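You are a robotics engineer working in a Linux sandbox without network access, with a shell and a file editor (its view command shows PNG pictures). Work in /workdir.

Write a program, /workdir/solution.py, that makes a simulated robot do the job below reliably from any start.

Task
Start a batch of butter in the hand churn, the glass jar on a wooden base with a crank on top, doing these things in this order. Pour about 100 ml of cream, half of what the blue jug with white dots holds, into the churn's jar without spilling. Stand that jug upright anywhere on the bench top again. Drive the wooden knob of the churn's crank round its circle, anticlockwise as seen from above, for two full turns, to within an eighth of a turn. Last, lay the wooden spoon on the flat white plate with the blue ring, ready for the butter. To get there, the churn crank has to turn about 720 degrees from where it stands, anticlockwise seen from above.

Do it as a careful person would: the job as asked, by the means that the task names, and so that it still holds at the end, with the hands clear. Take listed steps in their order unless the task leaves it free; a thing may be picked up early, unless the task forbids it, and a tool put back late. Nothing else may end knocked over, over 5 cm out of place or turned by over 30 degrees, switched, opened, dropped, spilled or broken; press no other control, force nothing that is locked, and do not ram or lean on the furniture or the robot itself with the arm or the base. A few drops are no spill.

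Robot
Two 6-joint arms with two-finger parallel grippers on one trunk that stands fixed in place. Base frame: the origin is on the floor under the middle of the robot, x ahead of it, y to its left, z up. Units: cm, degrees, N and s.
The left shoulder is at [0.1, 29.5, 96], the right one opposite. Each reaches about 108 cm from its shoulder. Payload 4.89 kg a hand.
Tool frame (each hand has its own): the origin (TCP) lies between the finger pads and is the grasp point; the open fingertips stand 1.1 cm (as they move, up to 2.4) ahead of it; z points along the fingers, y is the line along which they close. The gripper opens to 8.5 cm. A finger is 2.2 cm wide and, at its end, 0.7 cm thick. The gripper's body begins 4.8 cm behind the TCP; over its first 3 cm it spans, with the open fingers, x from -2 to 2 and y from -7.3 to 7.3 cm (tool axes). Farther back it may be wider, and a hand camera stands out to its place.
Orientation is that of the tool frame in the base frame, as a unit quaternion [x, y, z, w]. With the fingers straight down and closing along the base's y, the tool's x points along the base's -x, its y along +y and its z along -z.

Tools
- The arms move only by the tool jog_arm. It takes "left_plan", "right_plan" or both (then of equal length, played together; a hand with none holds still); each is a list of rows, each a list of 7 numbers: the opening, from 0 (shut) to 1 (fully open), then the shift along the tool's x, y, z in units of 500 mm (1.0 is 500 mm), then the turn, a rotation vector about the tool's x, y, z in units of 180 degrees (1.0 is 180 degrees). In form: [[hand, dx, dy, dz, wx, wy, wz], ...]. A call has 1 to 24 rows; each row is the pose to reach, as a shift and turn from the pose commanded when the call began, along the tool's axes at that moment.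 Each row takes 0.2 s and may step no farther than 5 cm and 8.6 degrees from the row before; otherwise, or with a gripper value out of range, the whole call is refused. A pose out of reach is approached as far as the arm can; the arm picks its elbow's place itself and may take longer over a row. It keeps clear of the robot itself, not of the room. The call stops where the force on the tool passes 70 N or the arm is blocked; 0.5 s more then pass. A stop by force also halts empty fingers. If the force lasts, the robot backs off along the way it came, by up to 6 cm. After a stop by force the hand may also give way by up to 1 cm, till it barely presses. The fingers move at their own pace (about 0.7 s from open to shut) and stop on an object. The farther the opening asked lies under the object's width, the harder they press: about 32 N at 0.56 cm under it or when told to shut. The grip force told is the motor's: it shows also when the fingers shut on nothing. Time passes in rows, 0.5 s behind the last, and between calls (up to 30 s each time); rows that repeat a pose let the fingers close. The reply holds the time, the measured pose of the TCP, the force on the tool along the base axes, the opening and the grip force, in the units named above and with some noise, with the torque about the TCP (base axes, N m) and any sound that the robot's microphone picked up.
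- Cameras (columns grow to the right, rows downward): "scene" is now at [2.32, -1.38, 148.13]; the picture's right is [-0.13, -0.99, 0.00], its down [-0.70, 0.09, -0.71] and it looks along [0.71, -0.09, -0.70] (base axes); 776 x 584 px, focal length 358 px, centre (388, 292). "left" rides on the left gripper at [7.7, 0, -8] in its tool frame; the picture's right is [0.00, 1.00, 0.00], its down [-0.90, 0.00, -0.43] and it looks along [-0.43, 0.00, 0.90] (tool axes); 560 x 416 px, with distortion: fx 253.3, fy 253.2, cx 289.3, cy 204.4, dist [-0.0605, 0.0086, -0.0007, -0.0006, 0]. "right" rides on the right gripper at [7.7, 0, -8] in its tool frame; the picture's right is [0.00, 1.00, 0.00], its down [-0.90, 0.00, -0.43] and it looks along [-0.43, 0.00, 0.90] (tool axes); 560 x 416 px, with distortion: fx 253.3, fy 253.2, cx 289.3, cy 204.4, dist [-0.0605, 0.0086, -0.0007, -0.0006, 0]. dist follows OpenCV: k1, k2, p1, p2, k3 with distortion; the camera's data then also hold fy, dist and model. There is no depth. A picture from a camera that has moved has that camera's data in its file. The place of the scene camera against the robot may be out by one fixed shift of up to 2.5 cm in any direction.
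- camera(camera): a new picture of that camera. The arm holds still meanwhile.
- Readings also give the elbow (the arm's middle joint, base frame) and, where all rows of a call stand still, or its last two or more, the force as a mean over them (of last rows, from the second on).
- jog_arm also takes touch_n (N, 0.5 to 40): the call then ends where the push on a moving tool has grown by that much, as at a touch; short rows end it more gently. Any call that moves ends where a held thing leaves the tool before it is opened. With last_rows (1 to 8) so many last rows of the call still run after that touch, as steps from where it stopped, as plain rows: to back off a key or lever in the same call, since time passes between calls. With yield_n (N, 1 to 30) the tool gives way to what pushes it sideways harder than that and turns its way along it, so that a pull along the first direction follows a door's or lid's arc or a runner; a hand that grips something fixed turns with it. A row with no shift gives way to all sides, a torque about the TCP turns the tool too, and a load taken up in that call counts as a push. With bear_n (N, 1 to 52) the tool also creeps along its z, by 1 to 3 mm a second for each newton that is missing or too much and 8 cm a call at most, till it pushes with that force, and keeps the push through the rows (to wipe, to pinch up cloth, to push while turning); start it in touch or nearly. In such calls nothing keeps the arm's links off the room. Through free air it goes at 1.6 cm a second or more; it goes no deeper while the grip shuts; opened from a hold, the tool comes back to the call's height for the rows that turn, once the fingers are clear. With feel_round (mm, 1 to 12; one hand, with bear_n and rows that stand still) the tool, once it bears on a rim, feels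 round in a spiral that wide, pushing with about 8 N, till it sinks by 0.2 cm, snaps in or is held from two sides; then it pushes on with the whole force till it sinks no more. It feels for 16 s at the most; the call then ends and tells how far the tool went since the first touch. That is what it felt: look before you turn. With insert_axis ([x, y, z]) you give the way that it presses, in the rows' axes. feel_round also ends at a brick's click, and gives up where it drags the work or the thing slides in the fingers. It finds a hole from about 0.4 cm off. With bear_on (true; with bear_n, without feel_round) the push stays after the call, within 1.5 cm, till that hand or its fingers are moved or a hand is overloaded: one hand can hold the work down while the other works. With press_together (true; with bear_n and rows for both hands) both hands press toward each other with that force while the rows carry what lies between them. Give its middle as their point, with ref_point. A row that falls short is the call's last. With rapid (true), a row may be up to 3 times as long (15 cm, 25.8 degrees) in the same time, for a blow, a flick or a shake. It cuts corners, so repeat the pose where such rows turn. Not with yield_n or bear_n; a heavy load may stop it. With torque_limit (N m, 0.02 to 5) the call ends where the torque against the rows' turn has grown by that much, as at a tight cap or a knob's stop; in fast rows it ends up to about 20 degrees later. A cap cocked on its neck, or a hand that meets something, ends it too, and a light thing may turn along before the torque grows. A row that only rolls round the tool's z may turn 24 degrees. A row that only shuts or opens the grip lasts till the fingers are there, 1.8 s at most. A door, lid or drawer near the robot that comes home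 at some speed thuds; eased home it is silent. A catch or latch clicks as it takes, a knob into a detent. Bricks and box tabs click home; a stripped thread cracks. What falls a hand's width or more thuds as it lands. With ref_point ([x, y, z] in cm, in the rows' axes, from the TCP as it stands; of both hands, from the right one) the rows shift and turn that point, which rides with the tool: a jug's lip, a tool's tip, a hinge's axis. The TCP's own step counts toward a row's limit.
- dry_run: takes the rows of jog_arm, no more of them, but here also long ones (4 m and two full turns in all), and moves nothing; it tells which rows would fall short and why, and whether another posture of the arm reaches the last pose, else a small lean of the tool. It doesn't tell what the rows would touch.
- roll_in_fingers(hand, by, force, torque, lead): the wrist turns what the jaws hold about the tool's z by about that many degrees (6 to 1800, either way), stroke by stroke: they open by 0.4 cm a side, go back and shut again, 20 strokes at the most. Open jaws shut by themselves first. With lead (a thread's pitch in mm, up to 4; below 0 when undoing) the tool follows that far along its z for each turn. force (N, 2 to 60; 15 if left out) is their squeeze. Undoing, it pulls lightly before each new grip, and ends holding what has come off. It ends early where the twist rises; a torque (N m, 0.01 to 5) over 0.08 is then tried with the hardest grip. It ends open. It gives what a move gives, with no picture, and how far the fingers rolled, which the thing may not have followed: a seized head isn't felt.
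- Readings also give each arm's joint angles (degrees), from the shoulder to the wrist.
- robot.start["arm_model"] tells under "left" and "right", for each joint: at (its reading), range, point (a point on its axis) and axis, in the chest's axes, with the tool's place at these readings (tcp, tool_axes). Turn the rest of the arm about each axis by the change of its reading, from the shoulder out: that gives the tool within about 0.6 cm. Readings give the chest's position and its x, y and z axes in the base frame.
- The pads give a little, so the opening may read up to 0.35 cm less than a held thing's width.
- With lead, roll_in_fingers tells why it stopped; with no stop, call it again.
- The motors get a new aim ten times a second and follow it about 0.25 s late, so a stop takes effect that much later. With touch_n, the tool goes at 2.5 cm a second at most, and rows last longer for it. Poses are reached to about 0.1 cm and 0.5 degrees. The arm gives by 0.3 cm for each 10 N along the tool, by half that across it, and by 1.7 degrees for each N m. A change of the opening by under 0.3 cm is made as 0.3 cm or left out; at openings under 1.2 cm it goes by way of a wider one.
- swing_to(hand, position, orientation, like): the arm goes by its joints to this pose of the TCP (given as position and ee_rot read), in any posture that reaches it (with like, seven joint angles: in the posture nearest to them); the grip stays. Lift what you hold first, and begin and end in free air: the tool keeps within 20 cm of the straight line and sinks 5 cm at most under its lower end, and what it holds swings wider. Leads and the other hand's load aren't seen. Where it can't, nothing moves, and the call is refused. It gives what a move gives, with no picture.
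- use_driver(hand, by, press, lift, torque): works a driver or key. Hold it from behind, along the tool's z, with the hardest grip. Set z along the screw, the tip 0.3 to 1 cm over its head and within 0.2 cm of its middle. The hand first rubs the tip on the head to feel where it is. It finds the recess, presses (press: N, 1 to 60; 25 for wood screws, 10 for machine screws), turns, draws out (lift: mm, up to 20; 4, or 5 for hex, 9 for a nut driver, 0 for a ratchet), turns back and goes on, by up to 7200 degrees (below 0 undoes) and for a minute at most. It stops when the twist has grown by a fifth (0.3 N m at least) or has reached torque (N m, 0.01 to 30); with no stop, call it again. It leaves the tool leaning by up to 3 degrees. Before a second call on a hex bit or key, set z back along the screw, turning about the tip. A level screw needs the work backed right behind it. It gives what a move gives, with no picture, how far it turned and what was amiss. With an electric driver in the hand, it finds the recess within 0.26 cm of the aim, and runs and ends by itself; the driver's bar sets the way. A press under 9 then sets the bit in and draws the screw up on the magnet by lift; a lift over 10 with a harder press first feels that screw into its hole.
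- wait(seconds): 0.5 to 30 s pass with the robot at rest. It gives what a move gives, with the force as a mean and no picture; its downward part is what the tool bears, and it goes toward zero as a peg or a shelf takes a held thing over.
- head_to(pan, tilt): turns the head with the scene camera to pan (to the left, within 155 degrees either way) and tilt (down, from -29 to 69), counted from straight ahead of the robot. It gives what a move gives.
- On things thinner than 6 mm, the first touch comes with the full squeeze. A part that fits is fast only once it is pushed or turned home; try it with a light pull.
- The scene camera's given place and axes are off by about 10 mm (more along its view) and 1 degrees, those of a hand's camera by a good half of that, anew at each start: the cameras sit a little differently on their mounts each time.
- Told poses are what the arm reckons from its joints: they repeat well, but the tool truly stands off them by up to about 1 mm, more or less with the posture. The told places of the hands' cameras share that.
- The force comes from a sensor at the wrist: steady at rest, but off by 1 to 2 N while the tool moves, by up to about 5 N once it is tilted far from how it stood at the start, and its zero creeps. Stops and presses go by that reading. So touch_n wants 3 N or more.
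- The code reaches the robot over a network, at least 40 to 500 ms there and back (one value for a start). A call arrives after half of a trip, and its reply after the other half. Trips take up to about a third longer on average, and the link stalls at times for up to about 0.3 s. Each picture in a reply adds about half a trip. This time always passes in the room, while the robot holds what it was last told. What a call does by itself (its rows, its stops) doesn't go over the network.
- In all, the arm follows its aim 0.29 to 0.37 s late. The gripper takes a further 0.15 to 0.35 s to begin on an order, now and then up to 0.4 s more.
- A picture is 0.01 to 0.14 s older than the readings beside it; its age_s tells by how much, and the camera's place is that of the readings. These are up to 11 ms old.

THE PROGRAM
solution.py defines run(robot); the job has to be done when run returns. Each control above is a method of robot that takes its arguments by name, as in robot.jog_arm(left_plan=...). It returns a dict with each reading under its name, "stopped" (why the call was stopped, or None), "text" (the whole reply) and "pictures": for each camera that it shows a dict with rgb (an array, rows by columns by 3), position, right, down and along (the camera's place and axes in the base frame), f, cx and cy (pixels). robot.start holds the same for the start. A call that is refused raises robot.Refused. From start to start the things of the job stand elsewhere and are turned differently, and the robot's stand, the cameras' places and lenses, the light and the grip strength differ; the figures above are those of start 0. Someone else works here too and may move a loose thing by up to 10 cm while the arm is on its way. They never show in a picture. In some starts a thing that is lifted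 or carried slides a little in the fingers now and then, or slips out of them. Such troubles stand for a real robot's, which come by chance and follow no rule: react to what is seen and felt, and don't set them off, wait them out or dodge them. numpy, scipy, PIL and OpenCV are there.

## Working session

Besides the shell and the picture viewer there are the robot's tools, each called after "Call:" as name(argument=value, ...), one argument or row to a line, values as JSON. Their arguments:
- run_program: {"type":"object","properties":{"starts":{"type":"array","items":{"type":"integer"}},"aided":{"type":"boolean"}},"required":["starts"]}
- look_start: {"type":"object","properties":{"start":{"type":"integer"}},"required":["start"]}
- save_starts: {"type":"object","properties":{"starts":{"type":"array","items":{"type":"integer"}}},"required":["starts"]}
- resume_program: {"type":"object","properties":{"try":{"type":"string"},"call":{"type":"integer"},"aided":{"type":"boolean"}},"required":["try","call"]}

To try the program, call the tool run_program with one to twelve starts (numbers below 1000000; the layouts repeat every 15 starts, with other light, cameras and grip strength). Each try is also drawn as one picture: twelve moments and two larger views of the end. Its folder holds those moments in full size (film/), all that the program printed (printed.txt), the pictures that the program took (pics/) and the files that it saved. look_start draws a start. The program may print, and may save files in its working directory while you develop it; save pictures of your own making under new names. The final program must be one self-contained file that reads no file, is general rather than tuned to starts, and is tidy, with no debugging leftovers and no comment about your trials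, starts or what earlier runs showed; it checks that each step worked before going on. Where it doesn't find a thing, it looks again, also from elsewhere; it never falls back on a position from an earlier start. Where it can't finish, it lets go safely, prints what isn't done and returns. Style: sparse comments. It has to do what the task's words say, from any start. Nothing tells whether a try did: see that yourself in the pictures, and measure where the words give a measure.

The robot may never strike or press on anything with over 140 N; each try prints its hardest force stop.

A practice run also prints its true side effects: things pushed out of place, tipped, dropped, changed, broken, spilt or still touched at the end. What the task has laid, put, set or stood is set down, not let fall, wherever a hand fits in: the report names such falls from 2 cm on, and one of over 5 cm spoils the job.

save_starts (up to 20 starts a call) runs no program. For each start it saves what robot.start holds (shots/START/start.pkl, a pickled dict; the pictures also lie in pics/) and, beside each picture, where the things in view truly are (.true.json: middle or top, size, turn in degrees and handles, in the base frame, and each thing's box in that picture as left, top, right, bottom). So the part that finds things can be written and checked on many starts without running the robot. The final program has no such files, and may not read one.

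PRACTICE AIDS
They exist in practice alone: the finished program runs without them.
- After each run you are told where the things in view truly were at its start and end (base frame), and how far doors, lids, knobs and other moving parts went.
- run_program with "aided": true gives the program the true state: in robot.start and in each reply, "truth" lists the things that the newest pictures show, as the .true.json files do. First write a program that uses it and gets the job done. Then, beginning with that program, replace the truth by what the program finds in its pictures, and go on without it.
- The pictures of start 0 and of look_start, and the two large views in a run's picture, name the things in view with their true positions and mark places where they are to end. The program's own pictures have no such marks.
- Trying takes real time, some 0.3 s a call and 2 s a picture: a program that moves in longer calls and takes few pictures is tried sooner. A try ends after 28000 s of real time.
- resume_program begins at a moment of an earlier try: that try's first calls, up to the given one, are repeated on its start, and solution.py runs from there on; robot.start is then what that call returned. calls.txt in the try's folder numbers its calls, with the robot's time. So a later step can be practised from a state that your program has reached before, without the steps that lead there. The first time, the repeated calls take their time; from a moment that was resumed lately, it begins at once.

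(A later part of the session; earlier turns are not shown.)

Call:
run_program(
  starts=[110,111,112,113,114,115,116,117,118,119,120,121],
)

```text
start 110: the program ran to its end; ended at 188 s after 71 calls; force stops 0; side effects: none; picture: runs/034_start110/film.png
truly, at the start (base frame, cm): coffee bean jug middle [86.2, 24.9, 84.5], turned 36.0 degrees; churn jar middle [93.0, 5.0, 89.3], turned -90.0 degrees; dairy bench top [84.0, -37.0, 80.0], turned -90.0 degrees; churn crank middle [93.0, 1.9, 98.8], turned to 0.0 degrees (shut 0.0, open 360.0); butter spoon middle [59.3, 33.8, 80.4], turned 106.0 degrees; plate middle [69.2, -33.9, 81.2], turned -119.0 degrees
truly, at the end (base frame, cm): coffee bean jug middle [86.3, 24.6, 84.5], turned 32.0 degrees; churn jar middle [93.0, 5.0, 89.3], turned -90.0 degrees; dairy bench top [84.0, -37.0, 80.0], turned -90.0 degrees; churn crank middle [93.0, 1.9, 98.8], turned to 719.6 degrees (shut 0.0, open 360.0); butter spoon middle [69.8, -33.9, 82.8], turned 120.0 degrees; plate middle [69.2, -33.9, 81.2], turned -119.0 degrees
truly, parts that move: churn crank turns from 0 (shut) to 360 (open) degrees: 0 at the start, 0 to 719.6 on the way, 719.6 at the end; separator crank turns from 0 (shut) to 360 (open) degrees: 0 at the start, 0 to 0 on the way, 0 at the end; separator cock turns from 0 (shut) to 90 (open) degrees: 0 at the start, 0 to 0 on the way, 0 at the end; first dairy drawer slides from 0 (shut) to 374 (open) mm: -0 at the start, -0 to -0 on the way, -0 at the end; second dairy drawer slides from 0 (shut) to 374 (open) mm: -0 at the start, -0 to -0 on the way, -0 at the end; cheese press lever turns from 0 (shut) to 108 (open) degrees: -0 at the start, -0 to -0 on the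 way, -0 at the end; third dairy drawer slides from 0 (shut) to 374 (open) mm: 0 at the start, 0 to 0 on the way, 0 at the end; incubator knob turns from 0 (shut) to 200 (open) degrees: 0 at the start, 0 to 0 on the way, 0 at the end
91 ml of 203 ml poured
crank turned by 719 degrees
spoon 68.3 cm from the middle of the plate
spoon 0.8 cm from the middle of the plate

start 111: the program ran to its end; ended at 180 s after 73 calls; force stops 0; side effects: none; picture: runs/034_start111/film.png
truly, at the start (base frame, cm): coffee bean jug middle [57.3, 32.0, 84.5], turned 28.0 degrees; churn jar middle [83.0, 15.0, 89.3], turned -90.0 degrees; dairy bench top [74.0, -27.0, 80.0], turned -90.0 degrees; churn crank middle [83.0, 11.9, 98.8], turned to 0.0 degrees (shut 0.0, open 360.0); butter spoon middle [55.5, 13.6, 80.4], turned 18.0 degrees; plate middle [73.6, -8.6, 81.2], turned 179.0 degrees
truly, at the end (base frame, cm): coffee bean jug middle [57.7, 31.8, 84.5], turned 22.0 degrees; churn jar middle [83.0, 15.0, 89.3], turned -90.0 degrees; dairy bench top [74.0, -27.0, 80.0], turned -90.0 degrees; churn crank middle [82.9, 11.9, 98.8], turned to 717.5 degrees (shut 0.0, open 360.0); butter spoon middle [73.5, -8.3, 82.8], turned 18.0 degrees; plate middle [73.6, -8.6, 81.2], turned 179.0 degrees; separator cock middle [70.3, 64.6, 112.2], turned to 0.0 degrees (shut 0.0, open 90.0); incubator knob middle [71.7, -57.0, 107.5], turned to 0.0 degrees (shut 0.0, open 200.0)
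truly, parts that move: churn crank turns from 0 (shut) to 360 (open) degrees: 0 at the start, 0 to 717.5 on the way, 717.5 at the end; incubator knob turns from 0 (shut) to 200 (open) degrees: 0 at the start, 0 to 0 on the way, 0 at the end; separator crank turns from 0 (shut) to 360 (open) degrees: 0 at the start, 0 to 0 on the way, 0 at the end; separator cock turns from 0 (shut) to 90 (open) degrees: 0 at the start, 0 to 0 on the way, 0 at the end; first dairy drawer slides from 0 (shut) to 374 (open) mm: -0 at the start, -0 to -0 on the way, -0 at the end; second dairy drawer slides from 0 (shut) to 374 (open) mm: -0 at the start, -0 to -0 on the way, -0 at the end; cheese press lever turns from 0 (shut) to 108 (open) degrees: -0 at the start, -0 to -0 on the way, -0 at the end
96 ml of 200 ml poured
crank turned by 718 degrees
spoon 28.4 cm from the middle of the plate
spoon 0.3 cm from the middle of the plate

start 112: the program ran to its end; ended at 219 s after 73 calls; force stops 0; side effects: none; picture: runs/034_start112/film.png
truly, at the start (base frame, cm): coffee bean jug middle [75.6, 33.6, 84.5], turned -67.0 degrees; churn jar middle [93.0, 10.0, 89.3], turned -90.0 degrees; dairy bench top [84.0, -32.0, 80.0], turned -90.0 degrees; churn crank middle [93.0, 6.9, 98.8], turned to 0.0 degrees (shut 0.0, open 360.0); butter spoon middle [63.7, 8.4, 80.4], turned -2.0 degrees; plate middle [88.7, -12.0, 81.2], turned 79.0 degrees
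truly, at the end (base frame, cm): coffee bean jug middle [75.7, 33.6, 84.5], turned -66.0 degrees; churn jar middle [93.0, 10.0, 89.3], turned -90.0 degrees; dairy bench top [84.0, -32.0, 80.0], turned -90.0 degrees; churn crank middle [92.9, 6.9, 98.8], turned to 718.6 degrees (shut 0.0, open 360.0); butter spoon middle [88.6, -12.1, 82.8], turned -1.0 degrees; plate middle [88.7, -12.0, 81.2], turned 79.0 degrees
truly, parts that move: churn crank turns from 0 (shut) to 360 (open) degrees: 0 at the start, 0 to 718.7 on the way, 718.6 at the end; separator crank turns from 0 (shut) to 360 (open) degrees: 0 at the start, 0 to 0 on the way, 0 at the end; separator cock turns from 0 (shut) to 90 (open) degrees: 0 at the start, 0 to 0 on the way, 0 at the end; first dairy drawer slides from 0 (shut) to 374 (open) mm: -0 at the start, -0 to -0 on the way, -0 at the end; second dairy drawer slides from 0 (shut) to 374 (open) mm: -0 at the start, -0 to -0 on the way, -0 at the end; cheese press lever turns from 0 (shut) to 108 (open) degrees: -0 at the start, -0 to -0 on the way, -0 at the end
100 ml of 202 ml poured
crank turned by 719 degrees
spoon 32.2 cm from the middle of the plate
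spoon 0.1 cm from the middle of the plate

start 113: the program ran to its end; ended at 186 s after 70 calls; force stops 0; side effects: none; picture: runs/034_start113/film.png
truly, at the start (base frame, cm): coffee bean jug middle [70.4, 39.2, 84.5], turned 144.0 degrees; churn jar middle [88.0, 10.0, 89.3], turned -90.0 degrees; dairy bench top [79.0, -32.0, 80.0], turned -90.0 degrees; churn crank middle [88.0, 6.9, 98.8], turned to 0.0 degrees (shut 0.0, open 360.0); butter spoon middle [62.3, 24.8, 80.4], turned 10.0 degrees; plate middle [61.0, -6.8, 81.2], turned 25.0 degrees
truly, at the end (base frame, cm): coffee bean jug middle [70.1, 39.0, 84.5], turned 150.0 degrees; churn jar middle [88.0, 10.0, 89.3], turned -90.0 degrees; dairy bench top [79.0, -32.0, 80.0], turned -90.0 degrees; churn crank middle [88.0, 6.9, 98.8], turned to 720.3 degrees (shut 0.0, open 360.0); butter spoon middle [60.9, -6.3, 82.8], turned 11.0 degrees; plate middle [61.0, -6.8, 81.2], turned 25.0 degrees; separator cock middle [75.3, 59.6, 112.2], turned to 0.0 degrees (shut 0.0, open 90.0)
truly, parts that move: churn crank turns from 0 (shut) to 360 (open) degrees: 0 at the start, 0 to 720.4 on the way, 720.3 at the end; separator crank turns from 0 (shut) to 360 (open) degrees: 0 at the start, 0 to 0 on the way, 0 at the end; separator cock turns from 0 (shut) to 90 (open) degrees: 0 at the start, 0 to 0 on the way, 0 at the end; first dairy drawer slides from 0 (shut) to 374 (open) mm: -0 at the start, -0 to -0 on the way, -0 at the end; second dairy drawer slides from 0 (shut) to 374 (open) mm: -0 at the start, -0 to -0 on the way, -0 at the end; cheese press lever turns from 0 (shut) to 108 (open) degrees: -0 at the start, -0 to -0 on the way, -0 at the end
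96 ml of 197 ml poured
crank turned by 720 degrees
spoon 31.3 cm from the middle of the plate
spoon 0.3 cm from the middle of the plate

start 114: the program ran to its end; ended at 193 s after 81 calls; force stops 0; side effects: none; picture: runs/034_start114/film.png
truly, at the start (base frame, cm): coffee bean jug middle [82.4, 32.9, 84.5], turned -144.0 degrees; churn jar middle [93.0, 10.0, 89.3], turned -90.0 degrees; dairy bench top [84.0, -32.0, 80.0], turned -90.0 degrees; churn crank middle [93.0, 6.9, 98.8], turned to 0.0 degrees (shut 0.0, open 360.0); butter spoon middle [59.9, 19.6, 80.4], turned -84.0 degrees; plate middle [81.9, -29.3, 81.2], turned 103.0 degrees
truly, at the end (base frame, cm): coffee bean jug middle [82.7, 32.6, 84.5], turned -134.0 degrees; churn jar middle [93.0, 10.0, 89.3], turned -90.0 degrees; dairy bench top [84.0, -32.0, 80.0], turned -90.0 degrees; churn crank middle [92.9, 6.9, 98.8], turned to 718.1 degrees (shut 0.0, open 360.0); butter spoon middle [81.8, -29.5, 82.8], turned -84.0 degrees; plate middle [81.9, -29.3, 81.2], turned 103.0 degrees
truly, parts that move: churn crank turns from 0 (shut) to 360 (open) degrees: 0 at the start, 0 to 718.1 on the way, 718.1 at the end; separator cock turns from 0 (shut) to 90 (open) degrees: 0 at the start, 0 to 0 on the way, 0 at the end; separator crank turns from 0 (shut) to 360 (open) degrees: 0 at the start, 0 to 0 on the way, 0 at the end; first dairy drawer slides from 0 (shut) to 374 (open) mm: -0 at the start, -0 to -0 on the way, -0 at the end; second dairy drawer slides from 0 (shut) to 374 (open) mm: -0 at the start, -0 to -0 on the way, -0 at the end; cheese press lever turns from 0 (shut) to 108 (open) degrees: -0 at the start, -0 to -0 on the way, -0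 at the end; third dairy drawer slides from 0 (shut) to 374 (open) mm: 0 at the start, 0 to 0 on the way, 0 at the end; incubator knob turns from 0 (shut) to 200 (open) degrees: 0 at the start, 0 to 0 on the way, 0 at the end
97 ml of 192 ml poured
crank turned by 718 degrees
spoon 52.5 cm from the middle of the plate
spoon 0.2 cm from the middle of the plate

start 115: the program ran to its end; ended at 221 s after 73 calls; force stops 0; side effects: none; picture: runs/034_start115/film.png
truly, at the start (base frame, cm): coffee bean jug middle [50.8, 38.2, 84.5], turned -130.0 degrees; churn jar middle [83.0, 5.0, 89.3], turned -90.0 degrees; dairy bench top [74.0, -37.0, 80.0], turned -90.0 degrees; churn crank middle [83.0, 1.9, 98.8], turned to 0.0 degrees (shut 0.0, open 360.0); butter spoon middle [57.2, 1.8, 80.4], turned -9.0 degrees; plate middle [62.3, -23.9, 81.2], turned -119.0 degrees
truly, at the end (base frame, cm): coffee bean jug middle [50.8, 38.2, 84.5], turned -130.0 degrees; churn jar middle [83.0, 5.0, 89.3], turned -90.0 degrees; dairy bench top [74.0, -37.0, 80.0], turned -90.0 degrees; churn crank middle [82.9, 1.9, 98.8], turned to 718.6 degrees (shut 0.0, open 360.0); butter spoon middle [62.2, -23.3, 82.8], turned -9.0 degrees; plate middle [62.3, -23.9, 81.2], turned -119.0 degrees; separator cock middle [70.3, 54.6, 112.2], turned to 0.0 degrees (shut 0.0, open 90.0); incubator knob middle [71.7, -67.0, 107.5], turned to 0.0 degrees (shut 0.0, open 200.0)
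truly, parts that move: churn crank turns from 0 (shut) to 360 (open) degrees: 0 at the start, 0 to 718.6 on the way, 718.6 at the end; incubator knob turns from 0 (shut) to 200 (open) degrees: 0 at the start, 0 to 0 on the way, 0 at the end; separator crank turns from 0 (shut) to 360 (open) degrees: 0 at the start, 0 to 0 on the way, 0 at the end; separator cock turns from 0 (shut) to 90 (open) degrees: 0 at the start, 0 to 0 on the way, 0 at the end; first dairy drawer slides from 0 (shut) to 374 (open) mm: -0 at the start, -0 to -0 on the way, -0 at the end; cheese press lever turns from 0 (shut) to 108 (open) degrees: -0 at the start, -0 to -0 on the way, -0 at the end; second dairy drawer slides from 0 (shut) to 374 (open) mm: -0 at the start, -0 to -0 on the way, -0 at the end
101 ml of 198 ml poured
crank turned by 719 degrees
spoon 25.8 cm from the middle of the plate
spoon 0.6 cm from the middle of the plate

start 116: the program ran to its end; ended at 203 s after 70 calls; force stops 0; side effects: none; picture: runs/034_start116/film.png
truly, at the start (base frame, cm): coffee bean jug middle [54.6, 37.2, 84.5], turned 69.0 degrees; churn jar middle [88.0, 15.0, 89.3], turned -90.0 degrees; dairy bench top [79.0, -27.0, 80.0], turned -90.0 degrees; churn crank middle [88.0, 11.9, 98.8], turned to 0.0 degrees (shut 0.0, open 360.0); butter spoon middle [71.5, 21.9, 80.4], turned 79.0 degrees; plate middle [62.9, -15.8, 81.2], turned 126.0 degrees
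truly, at the end (base frame, cm): coffee bean jug middle [54.6, 37.2, 84.5], turned 70.0 degrees; churn jar middle [88.0, 15.0, 89.3], turned -90.0 degrees; dairy bench top [79.0, -27.0, 80.0], turned -90.0 degrees; churn crank middle [87.9, 11.9, 98.8], turned to 718.1 degrees (shut 0.0, open 360.0); butter spoon middle [63.1, -15.1, 82.8], turned 79.0 degrees; plate middle [62.9, -15.8, 81.2], turned 126.0 degrees; separator cock middle [75.3, 64.6, 112.2], turned to 0.0 degrees (shut 0.0, open 90.0); incubator knob middle [76.7, -57.0, 107.5], turned to 0.0 degrees (shut 0.0, open 200.0)
truly, parts that move: churn crank turns from 0 (shut) to 360 (open) degrees: 0 at the start, 0 to 718.1 on the way, 718.1 at the end; incubator knob turns from 0 (shut) to 200 (open) degrees: 0 at the start, 0 to 0 on the way, 0 at the end; separator crank turns from 0 (shut) to 360 (open) degrees: 0 at the start, 0 to 0 on the way, 0 at the end; separator cock turns from 0 (shut) to 90 (open) degrees: 0 at the start, 0 to 0 on the way, 0 at the end; first dairy drawer slides from 0 (shut) to 374 (open) mm: -0 at the start, -0 to -0 on the way, -0 at the end; second dairy drawer slides from 0 (shut) to 374 (open) mm: -0 at the start, -0 to -0 on the way, -0 at the end; cheese press lever turns from 0 (shut) to 108 (open) degrees: -0 at the start, -0 to -0 on the way, -0 at the end
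100 ml of 199 ml poured
crank turned by 718 degrees
spoon 38.3 cm from the middle of the plate
spoon 0.5 cm from the middle of the plate

start 117: the program ran to its end; ended at 245 s after 102 calls; force stops 0; side effects: none; picture: runs/034_start117/film.png
truly, at the start (base frame, cm): coffee bean jug middle [64.1, 4.4, 84.5], turned -169.0 degrees; churn jar middle [83.0, 10.0, 89.3], turned -90.0 degrees; dairy bench top [74.0, -32.0, 80.0], turned -90.0 degrees; churn crank middle [83.0, 6.9, 98.8], turned to 0.0 degrees (shut 0.0, open 360.0); butter spoon middle [70.5, 27.8, 80.4], turned 93.0 degrees; plate middle [68.7, -26.7, 81.2], turned 72.0 degrees
truly, at the end (base frame, cm): coffee bean jug middle [67.3, 8.8, 84.5], turned -179.0 degrees; churn jar middle [83.0, 10.0, 89.3], turned -90.0 degrees; dairy bench top [74.0, -32.0, 80.0], turned -90.0 degrees; churn crank middle [83.0, 6.9, 98.8], turned to 719.9 degrees (shut 0.0, open 360.0); butter spoon middle [68.6, -26.2, 82.8], turned 108.0 degrees; plate middle [68.7, -26.7, 81.2], turned 72.0 degrees; separator cock middle [70.3, 59.6, 112.2], turned to 0.0 degrees (shut 0.0, open 90.0); incubator knob middle [71.7, -62.0, 107.5], turned to 0.0 degrees (shut 0.0, open 200.0)
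truly, parts that move: churn crank turns from 0 (shut) to 360 (open) degrees: 0 at the start, 0 to 719.9 on the way, 719.9 at the end; incubator knob turns from 0 (shut) to 200 (open) degrees: 0 at the start, 0 to 0 on the way, 0 at the end; separator crank turns from 0 (shut) to 360 (open) degrees: 0 at the start, 0 to 0 on the way, 0 at the end; separator cock turns from 0 (shut) to 90 (open) degrees: 0 at the start, 0 to 0 on the way, 0 at the end; second dairy drawer slides from 0 (shut) to 374 (open) mm: -0 at the start, -0 to -0 on the way, -0 at the end; cheese press lever turns from 0 (shut) to 108 (open) degrees: -0 at the start, -0 to -0 on the way, -0 at the end; first dairy drawer slides from 0 (shut) to 374 (open) mm: -0 at the start, -0 to -0 on the way, -0 at the end; third dairy drawer slides from 0 (shut) to 374 (open) mm: 0 at the start, 0 to 0 on the way, 0 at the end
the jug slipped out of the fingers
99 ml of 198 ml poured
crank turned by 720 degrees
spoon 54.0 cm from the middle of the plate
the spoon did not come up with the fingers
the spoon slipped out of the fingers
spoon 54.1 cm from the middle of the plate
spoon 0.3 cm from the middle of the plate

start 118: the program ran to its end; ended at 183 s after 70 calls; force stops 0; side effects: none; picture: runs/034_start118/film.png
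truly, at the start (base frame, cm): coffee bean jug middle [78.0, 25.9, 84.5], turned 10.0 degrees; churn jar middle [93.0, 10.0, 89.3], turned -90.0 degrees; dairy bench top [84.0, -32.0, 80.0], turned -90.0 degrees; churn crank middle [93.0, 6.9, 98.8], turned to 0.0 degrees (shut 0.0, open 360.0); butter spoon middle [63.0, 12.3, 80.4], turned 0.0 degrees; plate middle [70.0, -14.0, 81.2], turned -102.0 degrees
truly, at the end (base frame, cm): coffee bean jug middle [78.0, 25.9, 84.5], turned 10.0 degrees; churn jar middle [93.0, 10.0, 89.3], turned -90.0 degrees; dairy bench top [84.0, -32.0, 80.0], turned -90.0 degrees; churn crank middle [92.8, 6.9, 98.8], turned to 716.0 degrees (shut 0.0, open 360.0); butter spoon middle [70.0, -13.5, 82.8], turned 0.0 degrees; plate middle [70.0, -14.0, 81.2], turned -102.0 degrees
truly, parts that move: churn crank turns from 0 (shut) to 360 (open) degrees: 0 at the start, 0 to 716 on the way, 716 at the end; separator crank turns from 0 (shut) to 360 (open) degrees: 0 at the start, 0 to 0 on the way, 0 at the end; separator cock turns from 0 (shut) to 90 (open) degrees: 0 at the start, 0 to 0 on the way, 0 at the end; first dairy drawer slides from 0 (shut) to 374 (open) mm: -0 at the start, -0 to -0 on the way, -0 at the end; second dairy drawer slides from 0 (shut) to 374 (open) mm: -0 at the start, -0 to -0 on the way, -0 at the end; cheese press lever turns from 0 (shut) to 108 (open) degrees: -0 at the start, -0 to -0 on the way, -0 at the end
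95 ml of 199 ml poured
crank turned by 716 degrees
spoon 26.8 cm from the middle of the plate
spoon 0.4 cm from the middle of the plate

start 119: the program ran to its end; ended at 187 s after 71 calls; force stops 0; side effects: none; picture: runs/034_start119/film.png
truly, at the start (base frame, cm): coffee bean jug middle [69.1, 28.4, 84.5], turned -157.0 degrees; churn jar middle [88.0, 5.0, 89.3], turned -90.0 degrees; dairy bench top [79.0, -37.0, 80.0], turned -90.0 degrees; churn crank middle [88.0, 1.9, 98.8], turned to 0.0 degrees (shut 0.0, open 360.0); butter spoon middle [65.0, 9.8, 80.4], turned -6.0 degrees; plate middle [75.4, -24.4, 81.2], turned -84.0 degrees
truly, at the end (base frame, cm): coffee bean jug middle [69.1, 28.3, 84.5], turned -156.0 degrees; churn jar middle [88.0, 5.0, 89.3], turned -90.0 degrees; dairy bench top [79.0, -37.0, 80.0], turned -90.0 degrees; churn crank middle [87.9, 1.9, 98.8], turned to 719.1 degrees (shut 0.0, open 360.0); butter spoon middle [75.2, -24.0, 82.8], turned 68.0 degrees; plate middle [75.4, -24.4, 81.2], turned -84.0 degrees; separator cock middle [75.3, 54.6, 112.2], turned to 0.0 degrees (shut 0.0, open 90.0)
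truly, parts that move: churn crank turns from 0 (shut) to 360 (open) degrees: 0 at the start, 0 to 719.1 on the way, 719.1 at the end; separator crank turns from 0 (shut) to 360 (open) degrees: 0 at the start, 0 to 0 on the way, 0 at the end; separator cock turns from 0 (shut) to 90 (open) degrees: 0 at the start, 0 to 0 on the way, 0 at the end; first dairy drawer slides from 0 (shut) to 374 (open) mm: -0 at the start, -0 to -0 on the way, -0 at the end; second dairy drawer slides from 0 (shut) to 374 (open) mm: -0 at the start, -0 to -0 on the way, -0 at the end; cheese press lever turns from 0 (shut) to 108 (open) degrees: -0 at the start, -0 to -0 on the way, -0 at the end
98 ml of 201 ml poured
crank turned by 719 degrees
spoon 35.3 cm from the middle of the plate
spoon 0.3 cm from the middle of the plate

start 120: the program ran to its end; ended at 226 s after 101 calls; force stops 0; side effects: none; picture: runs/034_start120/film.png
truly, at the start (base frame, cm): coffee bean jug middle [78.8, 29.0, 84.5], turned 155.0 degrees; churn jar middle [93.0, 10.0, 89.3], turned -90.0 degrees; dairy bench top [84.0, -32.0, 80.0], turned -90.0 degrees; churn crank middle [93.0, 6.9, 98.8], turned to 0.0 degrees (shut 0.0, open 360.0); butter spoon middle [63.1, 8.0, 80.4], turned 169.0 degrees; plate middle [75.3, -22.1, 81.2], turned -110.0 degrees
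truly, at the end (base frame, cm): coffee bean jug middle [78.8, 28.7, 84.5], turned 160.0 degrees; churn jar middle [93.0, 10.0, 89.3], turned -90.0 degrees; dairy bench top [84.0, -32.0, 80.0], turned -90.0 degrees; churn crank middle [93.0, 6.9, 98.8], turned to 720.3 degrees (shut 0.0, open 360.0); butter spoon middle [74.6, -23.4, 82.8], turned -129.0 degrees; plate middle [74.8, -23.3, 81.2], turned -114.0 degrees
truly, parts that move: churn crank turns from 0 (shut) to 360 (open) degrees: 0 at the start, 0 to 720.3 on the way, 720.3 at the end; separator crank turns from 0 (shut) to 360 (open) degrees: 0 at the start, 0 to 0 on the way, 0 at the end; separator cock turns from 0 (shut) to 90 (open) degrees: 0 at the start, 0 to 0 on the way, 0 at the end; first dairy drawer slides from 0 (shut) to 374 (open) mm: -0 at the start, -0 to -0 on the way, -0 at the end; second dairy drawer slides from 0 (shut) to 374 (open) mm: -0 at the start, -0 to -0 on the way, -0 at the end; cheese press lever turns from 0 (shut) to 108 (open) degrees: -0 at the start, -0 to -0 on the way, -0 at the end; incubator knob turns from 0 (shut) to 200 (open) degrees: 0 at the start, 0 to 0 on the way, 0 at the end
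90 ml of 201 ml poured
crank turned by 721 degrees
spoon 32.1 cm from the middle of the plate
the spoon slipped out of the fingers
spoon 9.0 cm from the middle of the plate
the spoon did not come up with the fingers
spoon 12.0 cm from the middle of the plate
spoon 0.1 cm from the middle of the plate

start 121: the program ran to its end; ended at 186 s after 71 calls; force stops 0; side effects: none; picture: runs/034_start121/film.png
truly, at the start (base frame, cm): coffee bean jug middle [68.3, 32.5, 84.5], turned 71.0 degrees; churn jar middle [83.0, 10.0, 89.3], turned -90.0 degrees; dairy bench top [74.0, -32.0, 80.0], turned -90.0 degrees; churn crank middle [83.0, 6.9, 98.8], turned to 0.0 degrees (shut 0.0, open 360.0); butter spoon middle [58.2, 9.5, 80.4], turned 136.0 degrees; plate middle [71.6, -16.5, 81.2], turned -174.0 degrees; separator cock middle [70.3, 59.6, 112.2], turned to 0.0 degrees (shut 0.0, open 90.0)
truly, at the end (base frame, cm): coffee bean jug middle [68.3, 32.4, 84.5], turned 70.0 degrees; churn jar middle [83.0, 10.0, 89.3], turned -90.0 degrees; dairy bench top [74.0, -32.0, 80.0], turned -90.0 degrees; churn crank middle [82.9, 6.9, 98.8], turned to 719.0 degrees (shut 0.0, open 360.0); butter spoon middle [71.4, -16.1, 82.8], turned -179.0 degrees; plate middle [71.6, -16.5, 81.2], turned -174.0 degrees; separator cock middle [70.3, 59.6, 112.2], turned to 0.0 degrees (shut 0.0, open 90.0); incubator knob middle [71.7, -62.0, 107.5], turned to 0.0 degrees (shut 0.0, open 200.0)
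truly, parts that move: churn crank turns from 0 (shut) to 360 (open) degrees: 0 at the start, 0 to 719 on the way, 719 at the end; separator cock turns from 0 (shut) to 90 (open) degrees: 0 at the start, 0 to 0 on the way, 0 at the end; incubator knob turns from 0 (shut) to 200 (open) degrees: 0 at the start, 0 to 0 on the way, 0 at the end; separator crank turns from 0 (shut) to 360 (open) degrees: 0 at the start, 0 to 0 on the way, 0 at the end; first dairy drawer slides from 0 (shut) to 374 (open) mm: -0 at the start, -0 to -0 on the way, -0 at the end; second dairy drawer slides from 0 (shut) to 374 (open) mm: -0 at the start, -0 to -0 on the way, -0 at the end; cheese press lever turns from 0 (shut) to 108 (open) degrees: -0 at the start, -0 to -0 on the way, -0 at the end
100 ml of 200 ml poured
crank turned by 720 degrees
spoon 28.8 cm from the middle of the plate
spoon 0.4 cm from the middle of the plate
```

View /workdir/runs/034_start117/film.png

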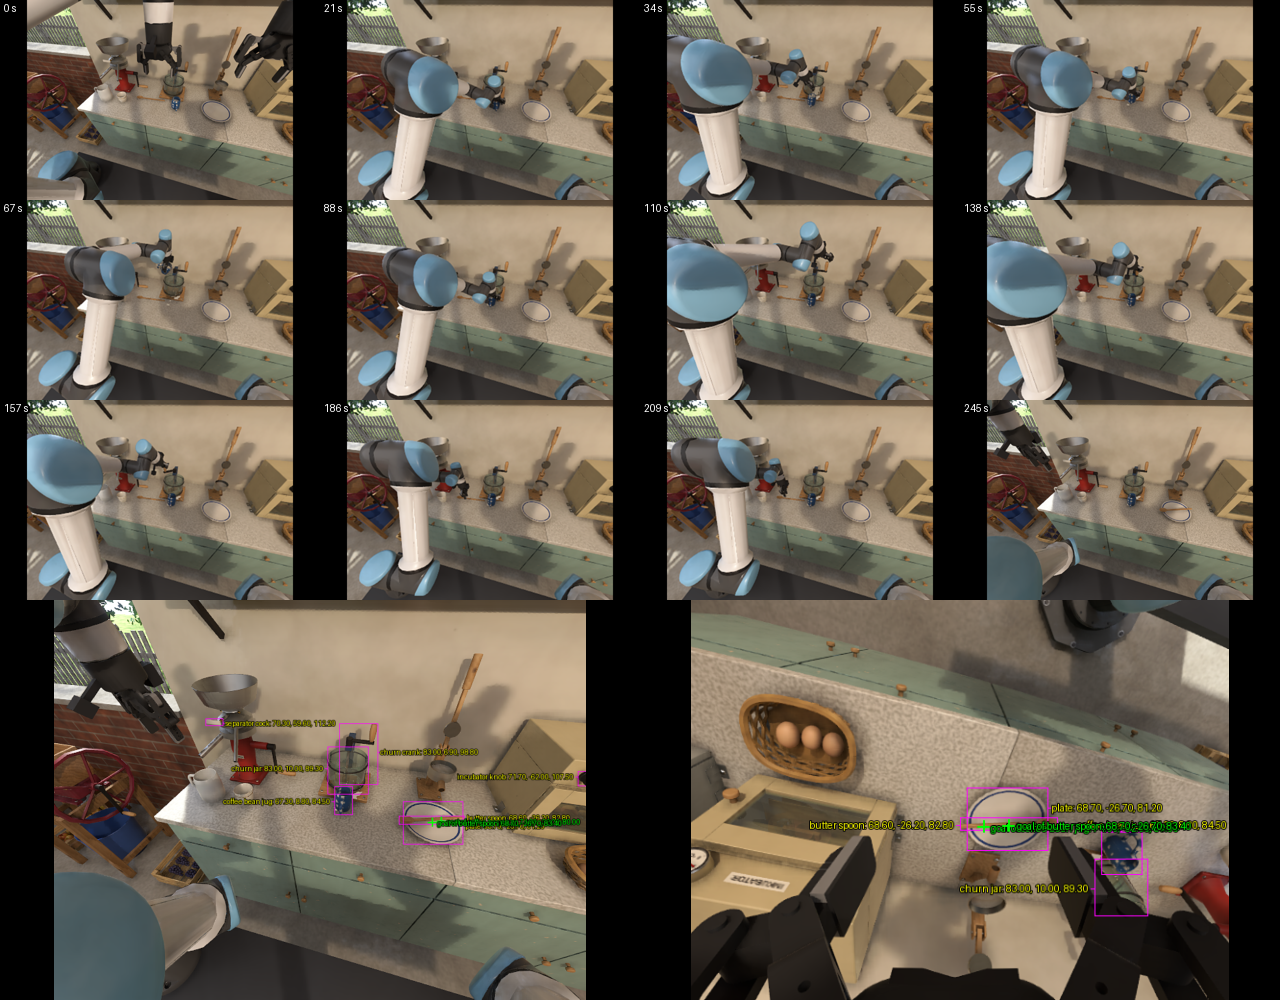

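View /workdir/runs/034_start120/film.png

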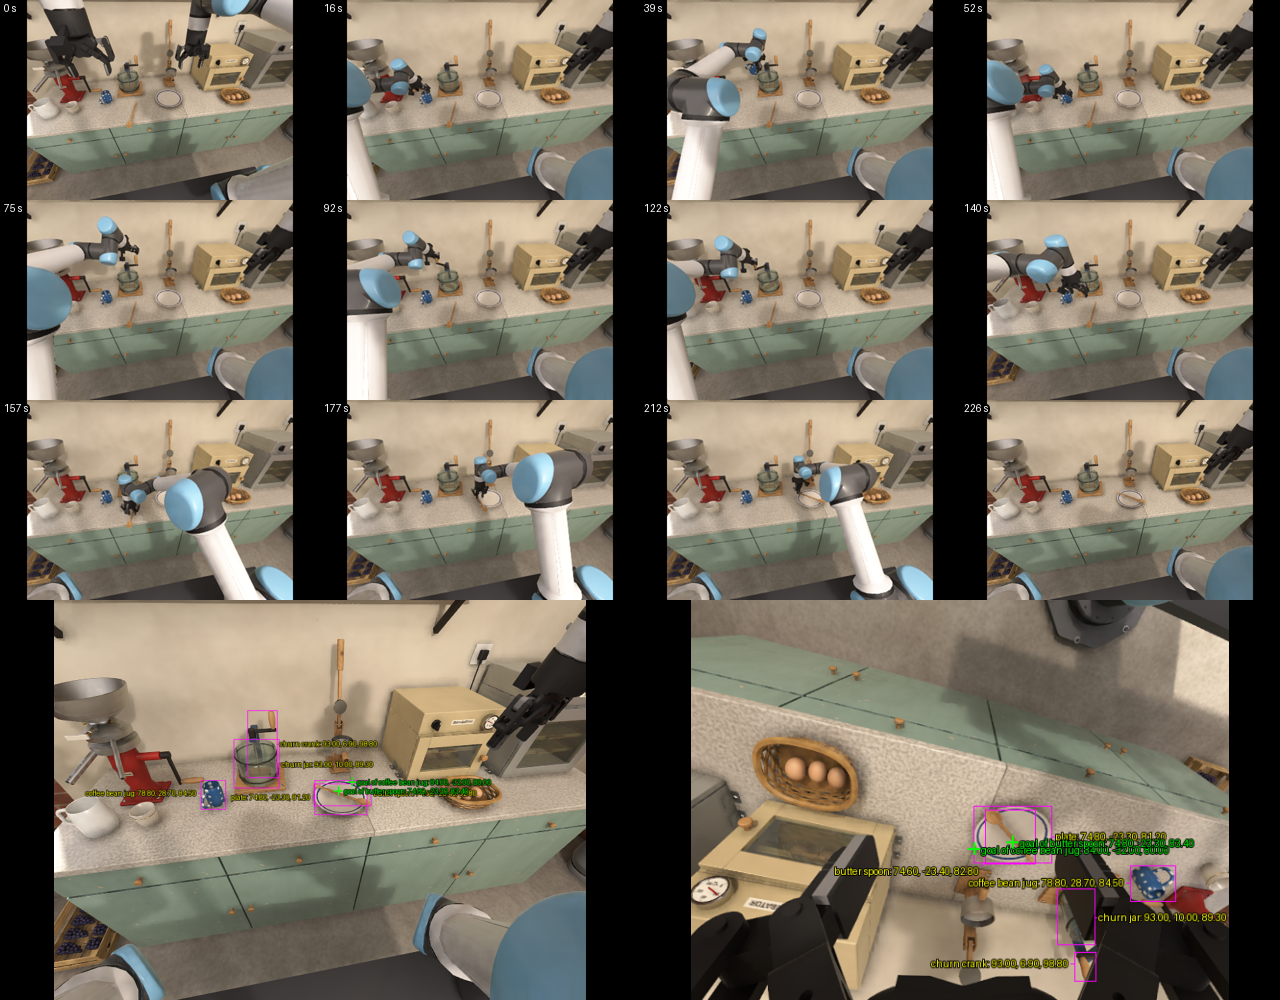

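```bash
cd /workdir; cmp solution.py v/final_e.py && echo "solution.py is the tested build"; grep -nE "DBG|TRUTH|truth|SPY|PICK|open\(|pickle|imwrite|imread|np\.load|np\.save" solution.py; echo ---; grep -nE "^import|^from" solution.py; echo ---; grep -n "#" solution.py; echo ---; for s in $(seq 110 121); do echo "$s: $(tr '\n' ';' < runs/034_start$s/printed.txt)"; done
```

```text
solution.py is the tested build
---
2:import copy
3:from itertools import chain, islice, product
5:import numpy as np
6:import cv2
7:from scipy.spatial.transform import Rotation as Rot
---
240:# Sizes of the things, in cm.
248:# What is screwed to the bench or belongs to the separator, from the foot of the churn's axis.
1039:LAG = 7.8  # Cream is slow: degrees of tilt beyond the one at which it would come to rest.
1050:    # Finding things
1085:        # The head's camera, the last of three, is the least exact.
1166:    # The cream
1340:    # The crank
1406:    # The spoon
---
110: 91 ml of 203 ml poured;crank turned by 719 degrees;spoon 68.3 cm from the middle of the plate;spoon 0.8 cm from the middle of the plate;
111: 96 ml of 200 ml poured;crank turned by 718 degrees;spoon 28.4 cm from the middle of the plate;spoon 0.3 cm from the middle of the plate;
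112: 100 ml of 202 ml poured;crank turned by 719 degrees;spoon 32.2 cm from the middle of the plate;spoon 0.1 cm from the middle of the plate;
113: 96 ml of 197 ml poured;crank turned by 720 degrees;spoon 31.3 cm from the middle of the plate;spoon 0.3 cm from the middle of the plate;
114: 97 ml of 192 ml poured;crank turned by 718 degrees;spoon 52.5 cm from the middle of the plate;spoon 0.2 cm from the middle of the plate;
115: 101 ml of 198 ml poured;crank turned by 719 degrees;spoon 25.8 cm from the middle of the plate;spoon 0.6 cm from the middle of the plate;
116: 100 ml of 199 ml poured;crank turned by 718 degrees;spoon 38.3 cm from the middle of the plate;spoon 0.5 cm from the middle of the plate;
117: the jug slipped out of the fingers;99 ml of 198 ml poured;crank turned by 720 degrees;spoon 54.0 cm from the middle of the plate;the spoon did not come up with the fingers;the spoon slipped out of the fingers;spoon 54.1 cm from the middle of the plate;spoon 0.3 cm from the middle of the plate;
118: 95 ml of 199 ml poured;crank turned by 716 degrees;spoon 26.8 cm from the middle of the plate;spoon 0.4 cm from the middle of the plate;
119: 98 ml of 201 ml poured;crank turned by 719 degrees;spoon 35.3 cm from the middle of the plate;spoon 0.3 cm from the middle of the plate;
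120: 90 ml of 201 ml poured;crank turned by 721 degrees;spoon 32.1 cm from the middle of the plate;the spoon slipped out of the fingers;spoon 9.0 cm from the middle of the plate;the spoon did not come up with the fingers;spoon 12.0 cm from the middle of the plate;spoon 0.1 cm from the middle of the plate;
121: 100 ml of 200 ml poured;crank turned by 720 degrees;spoon 28.8 cm from the middle of the plate;spoon 0.4 cm from the middle of the plate;
```

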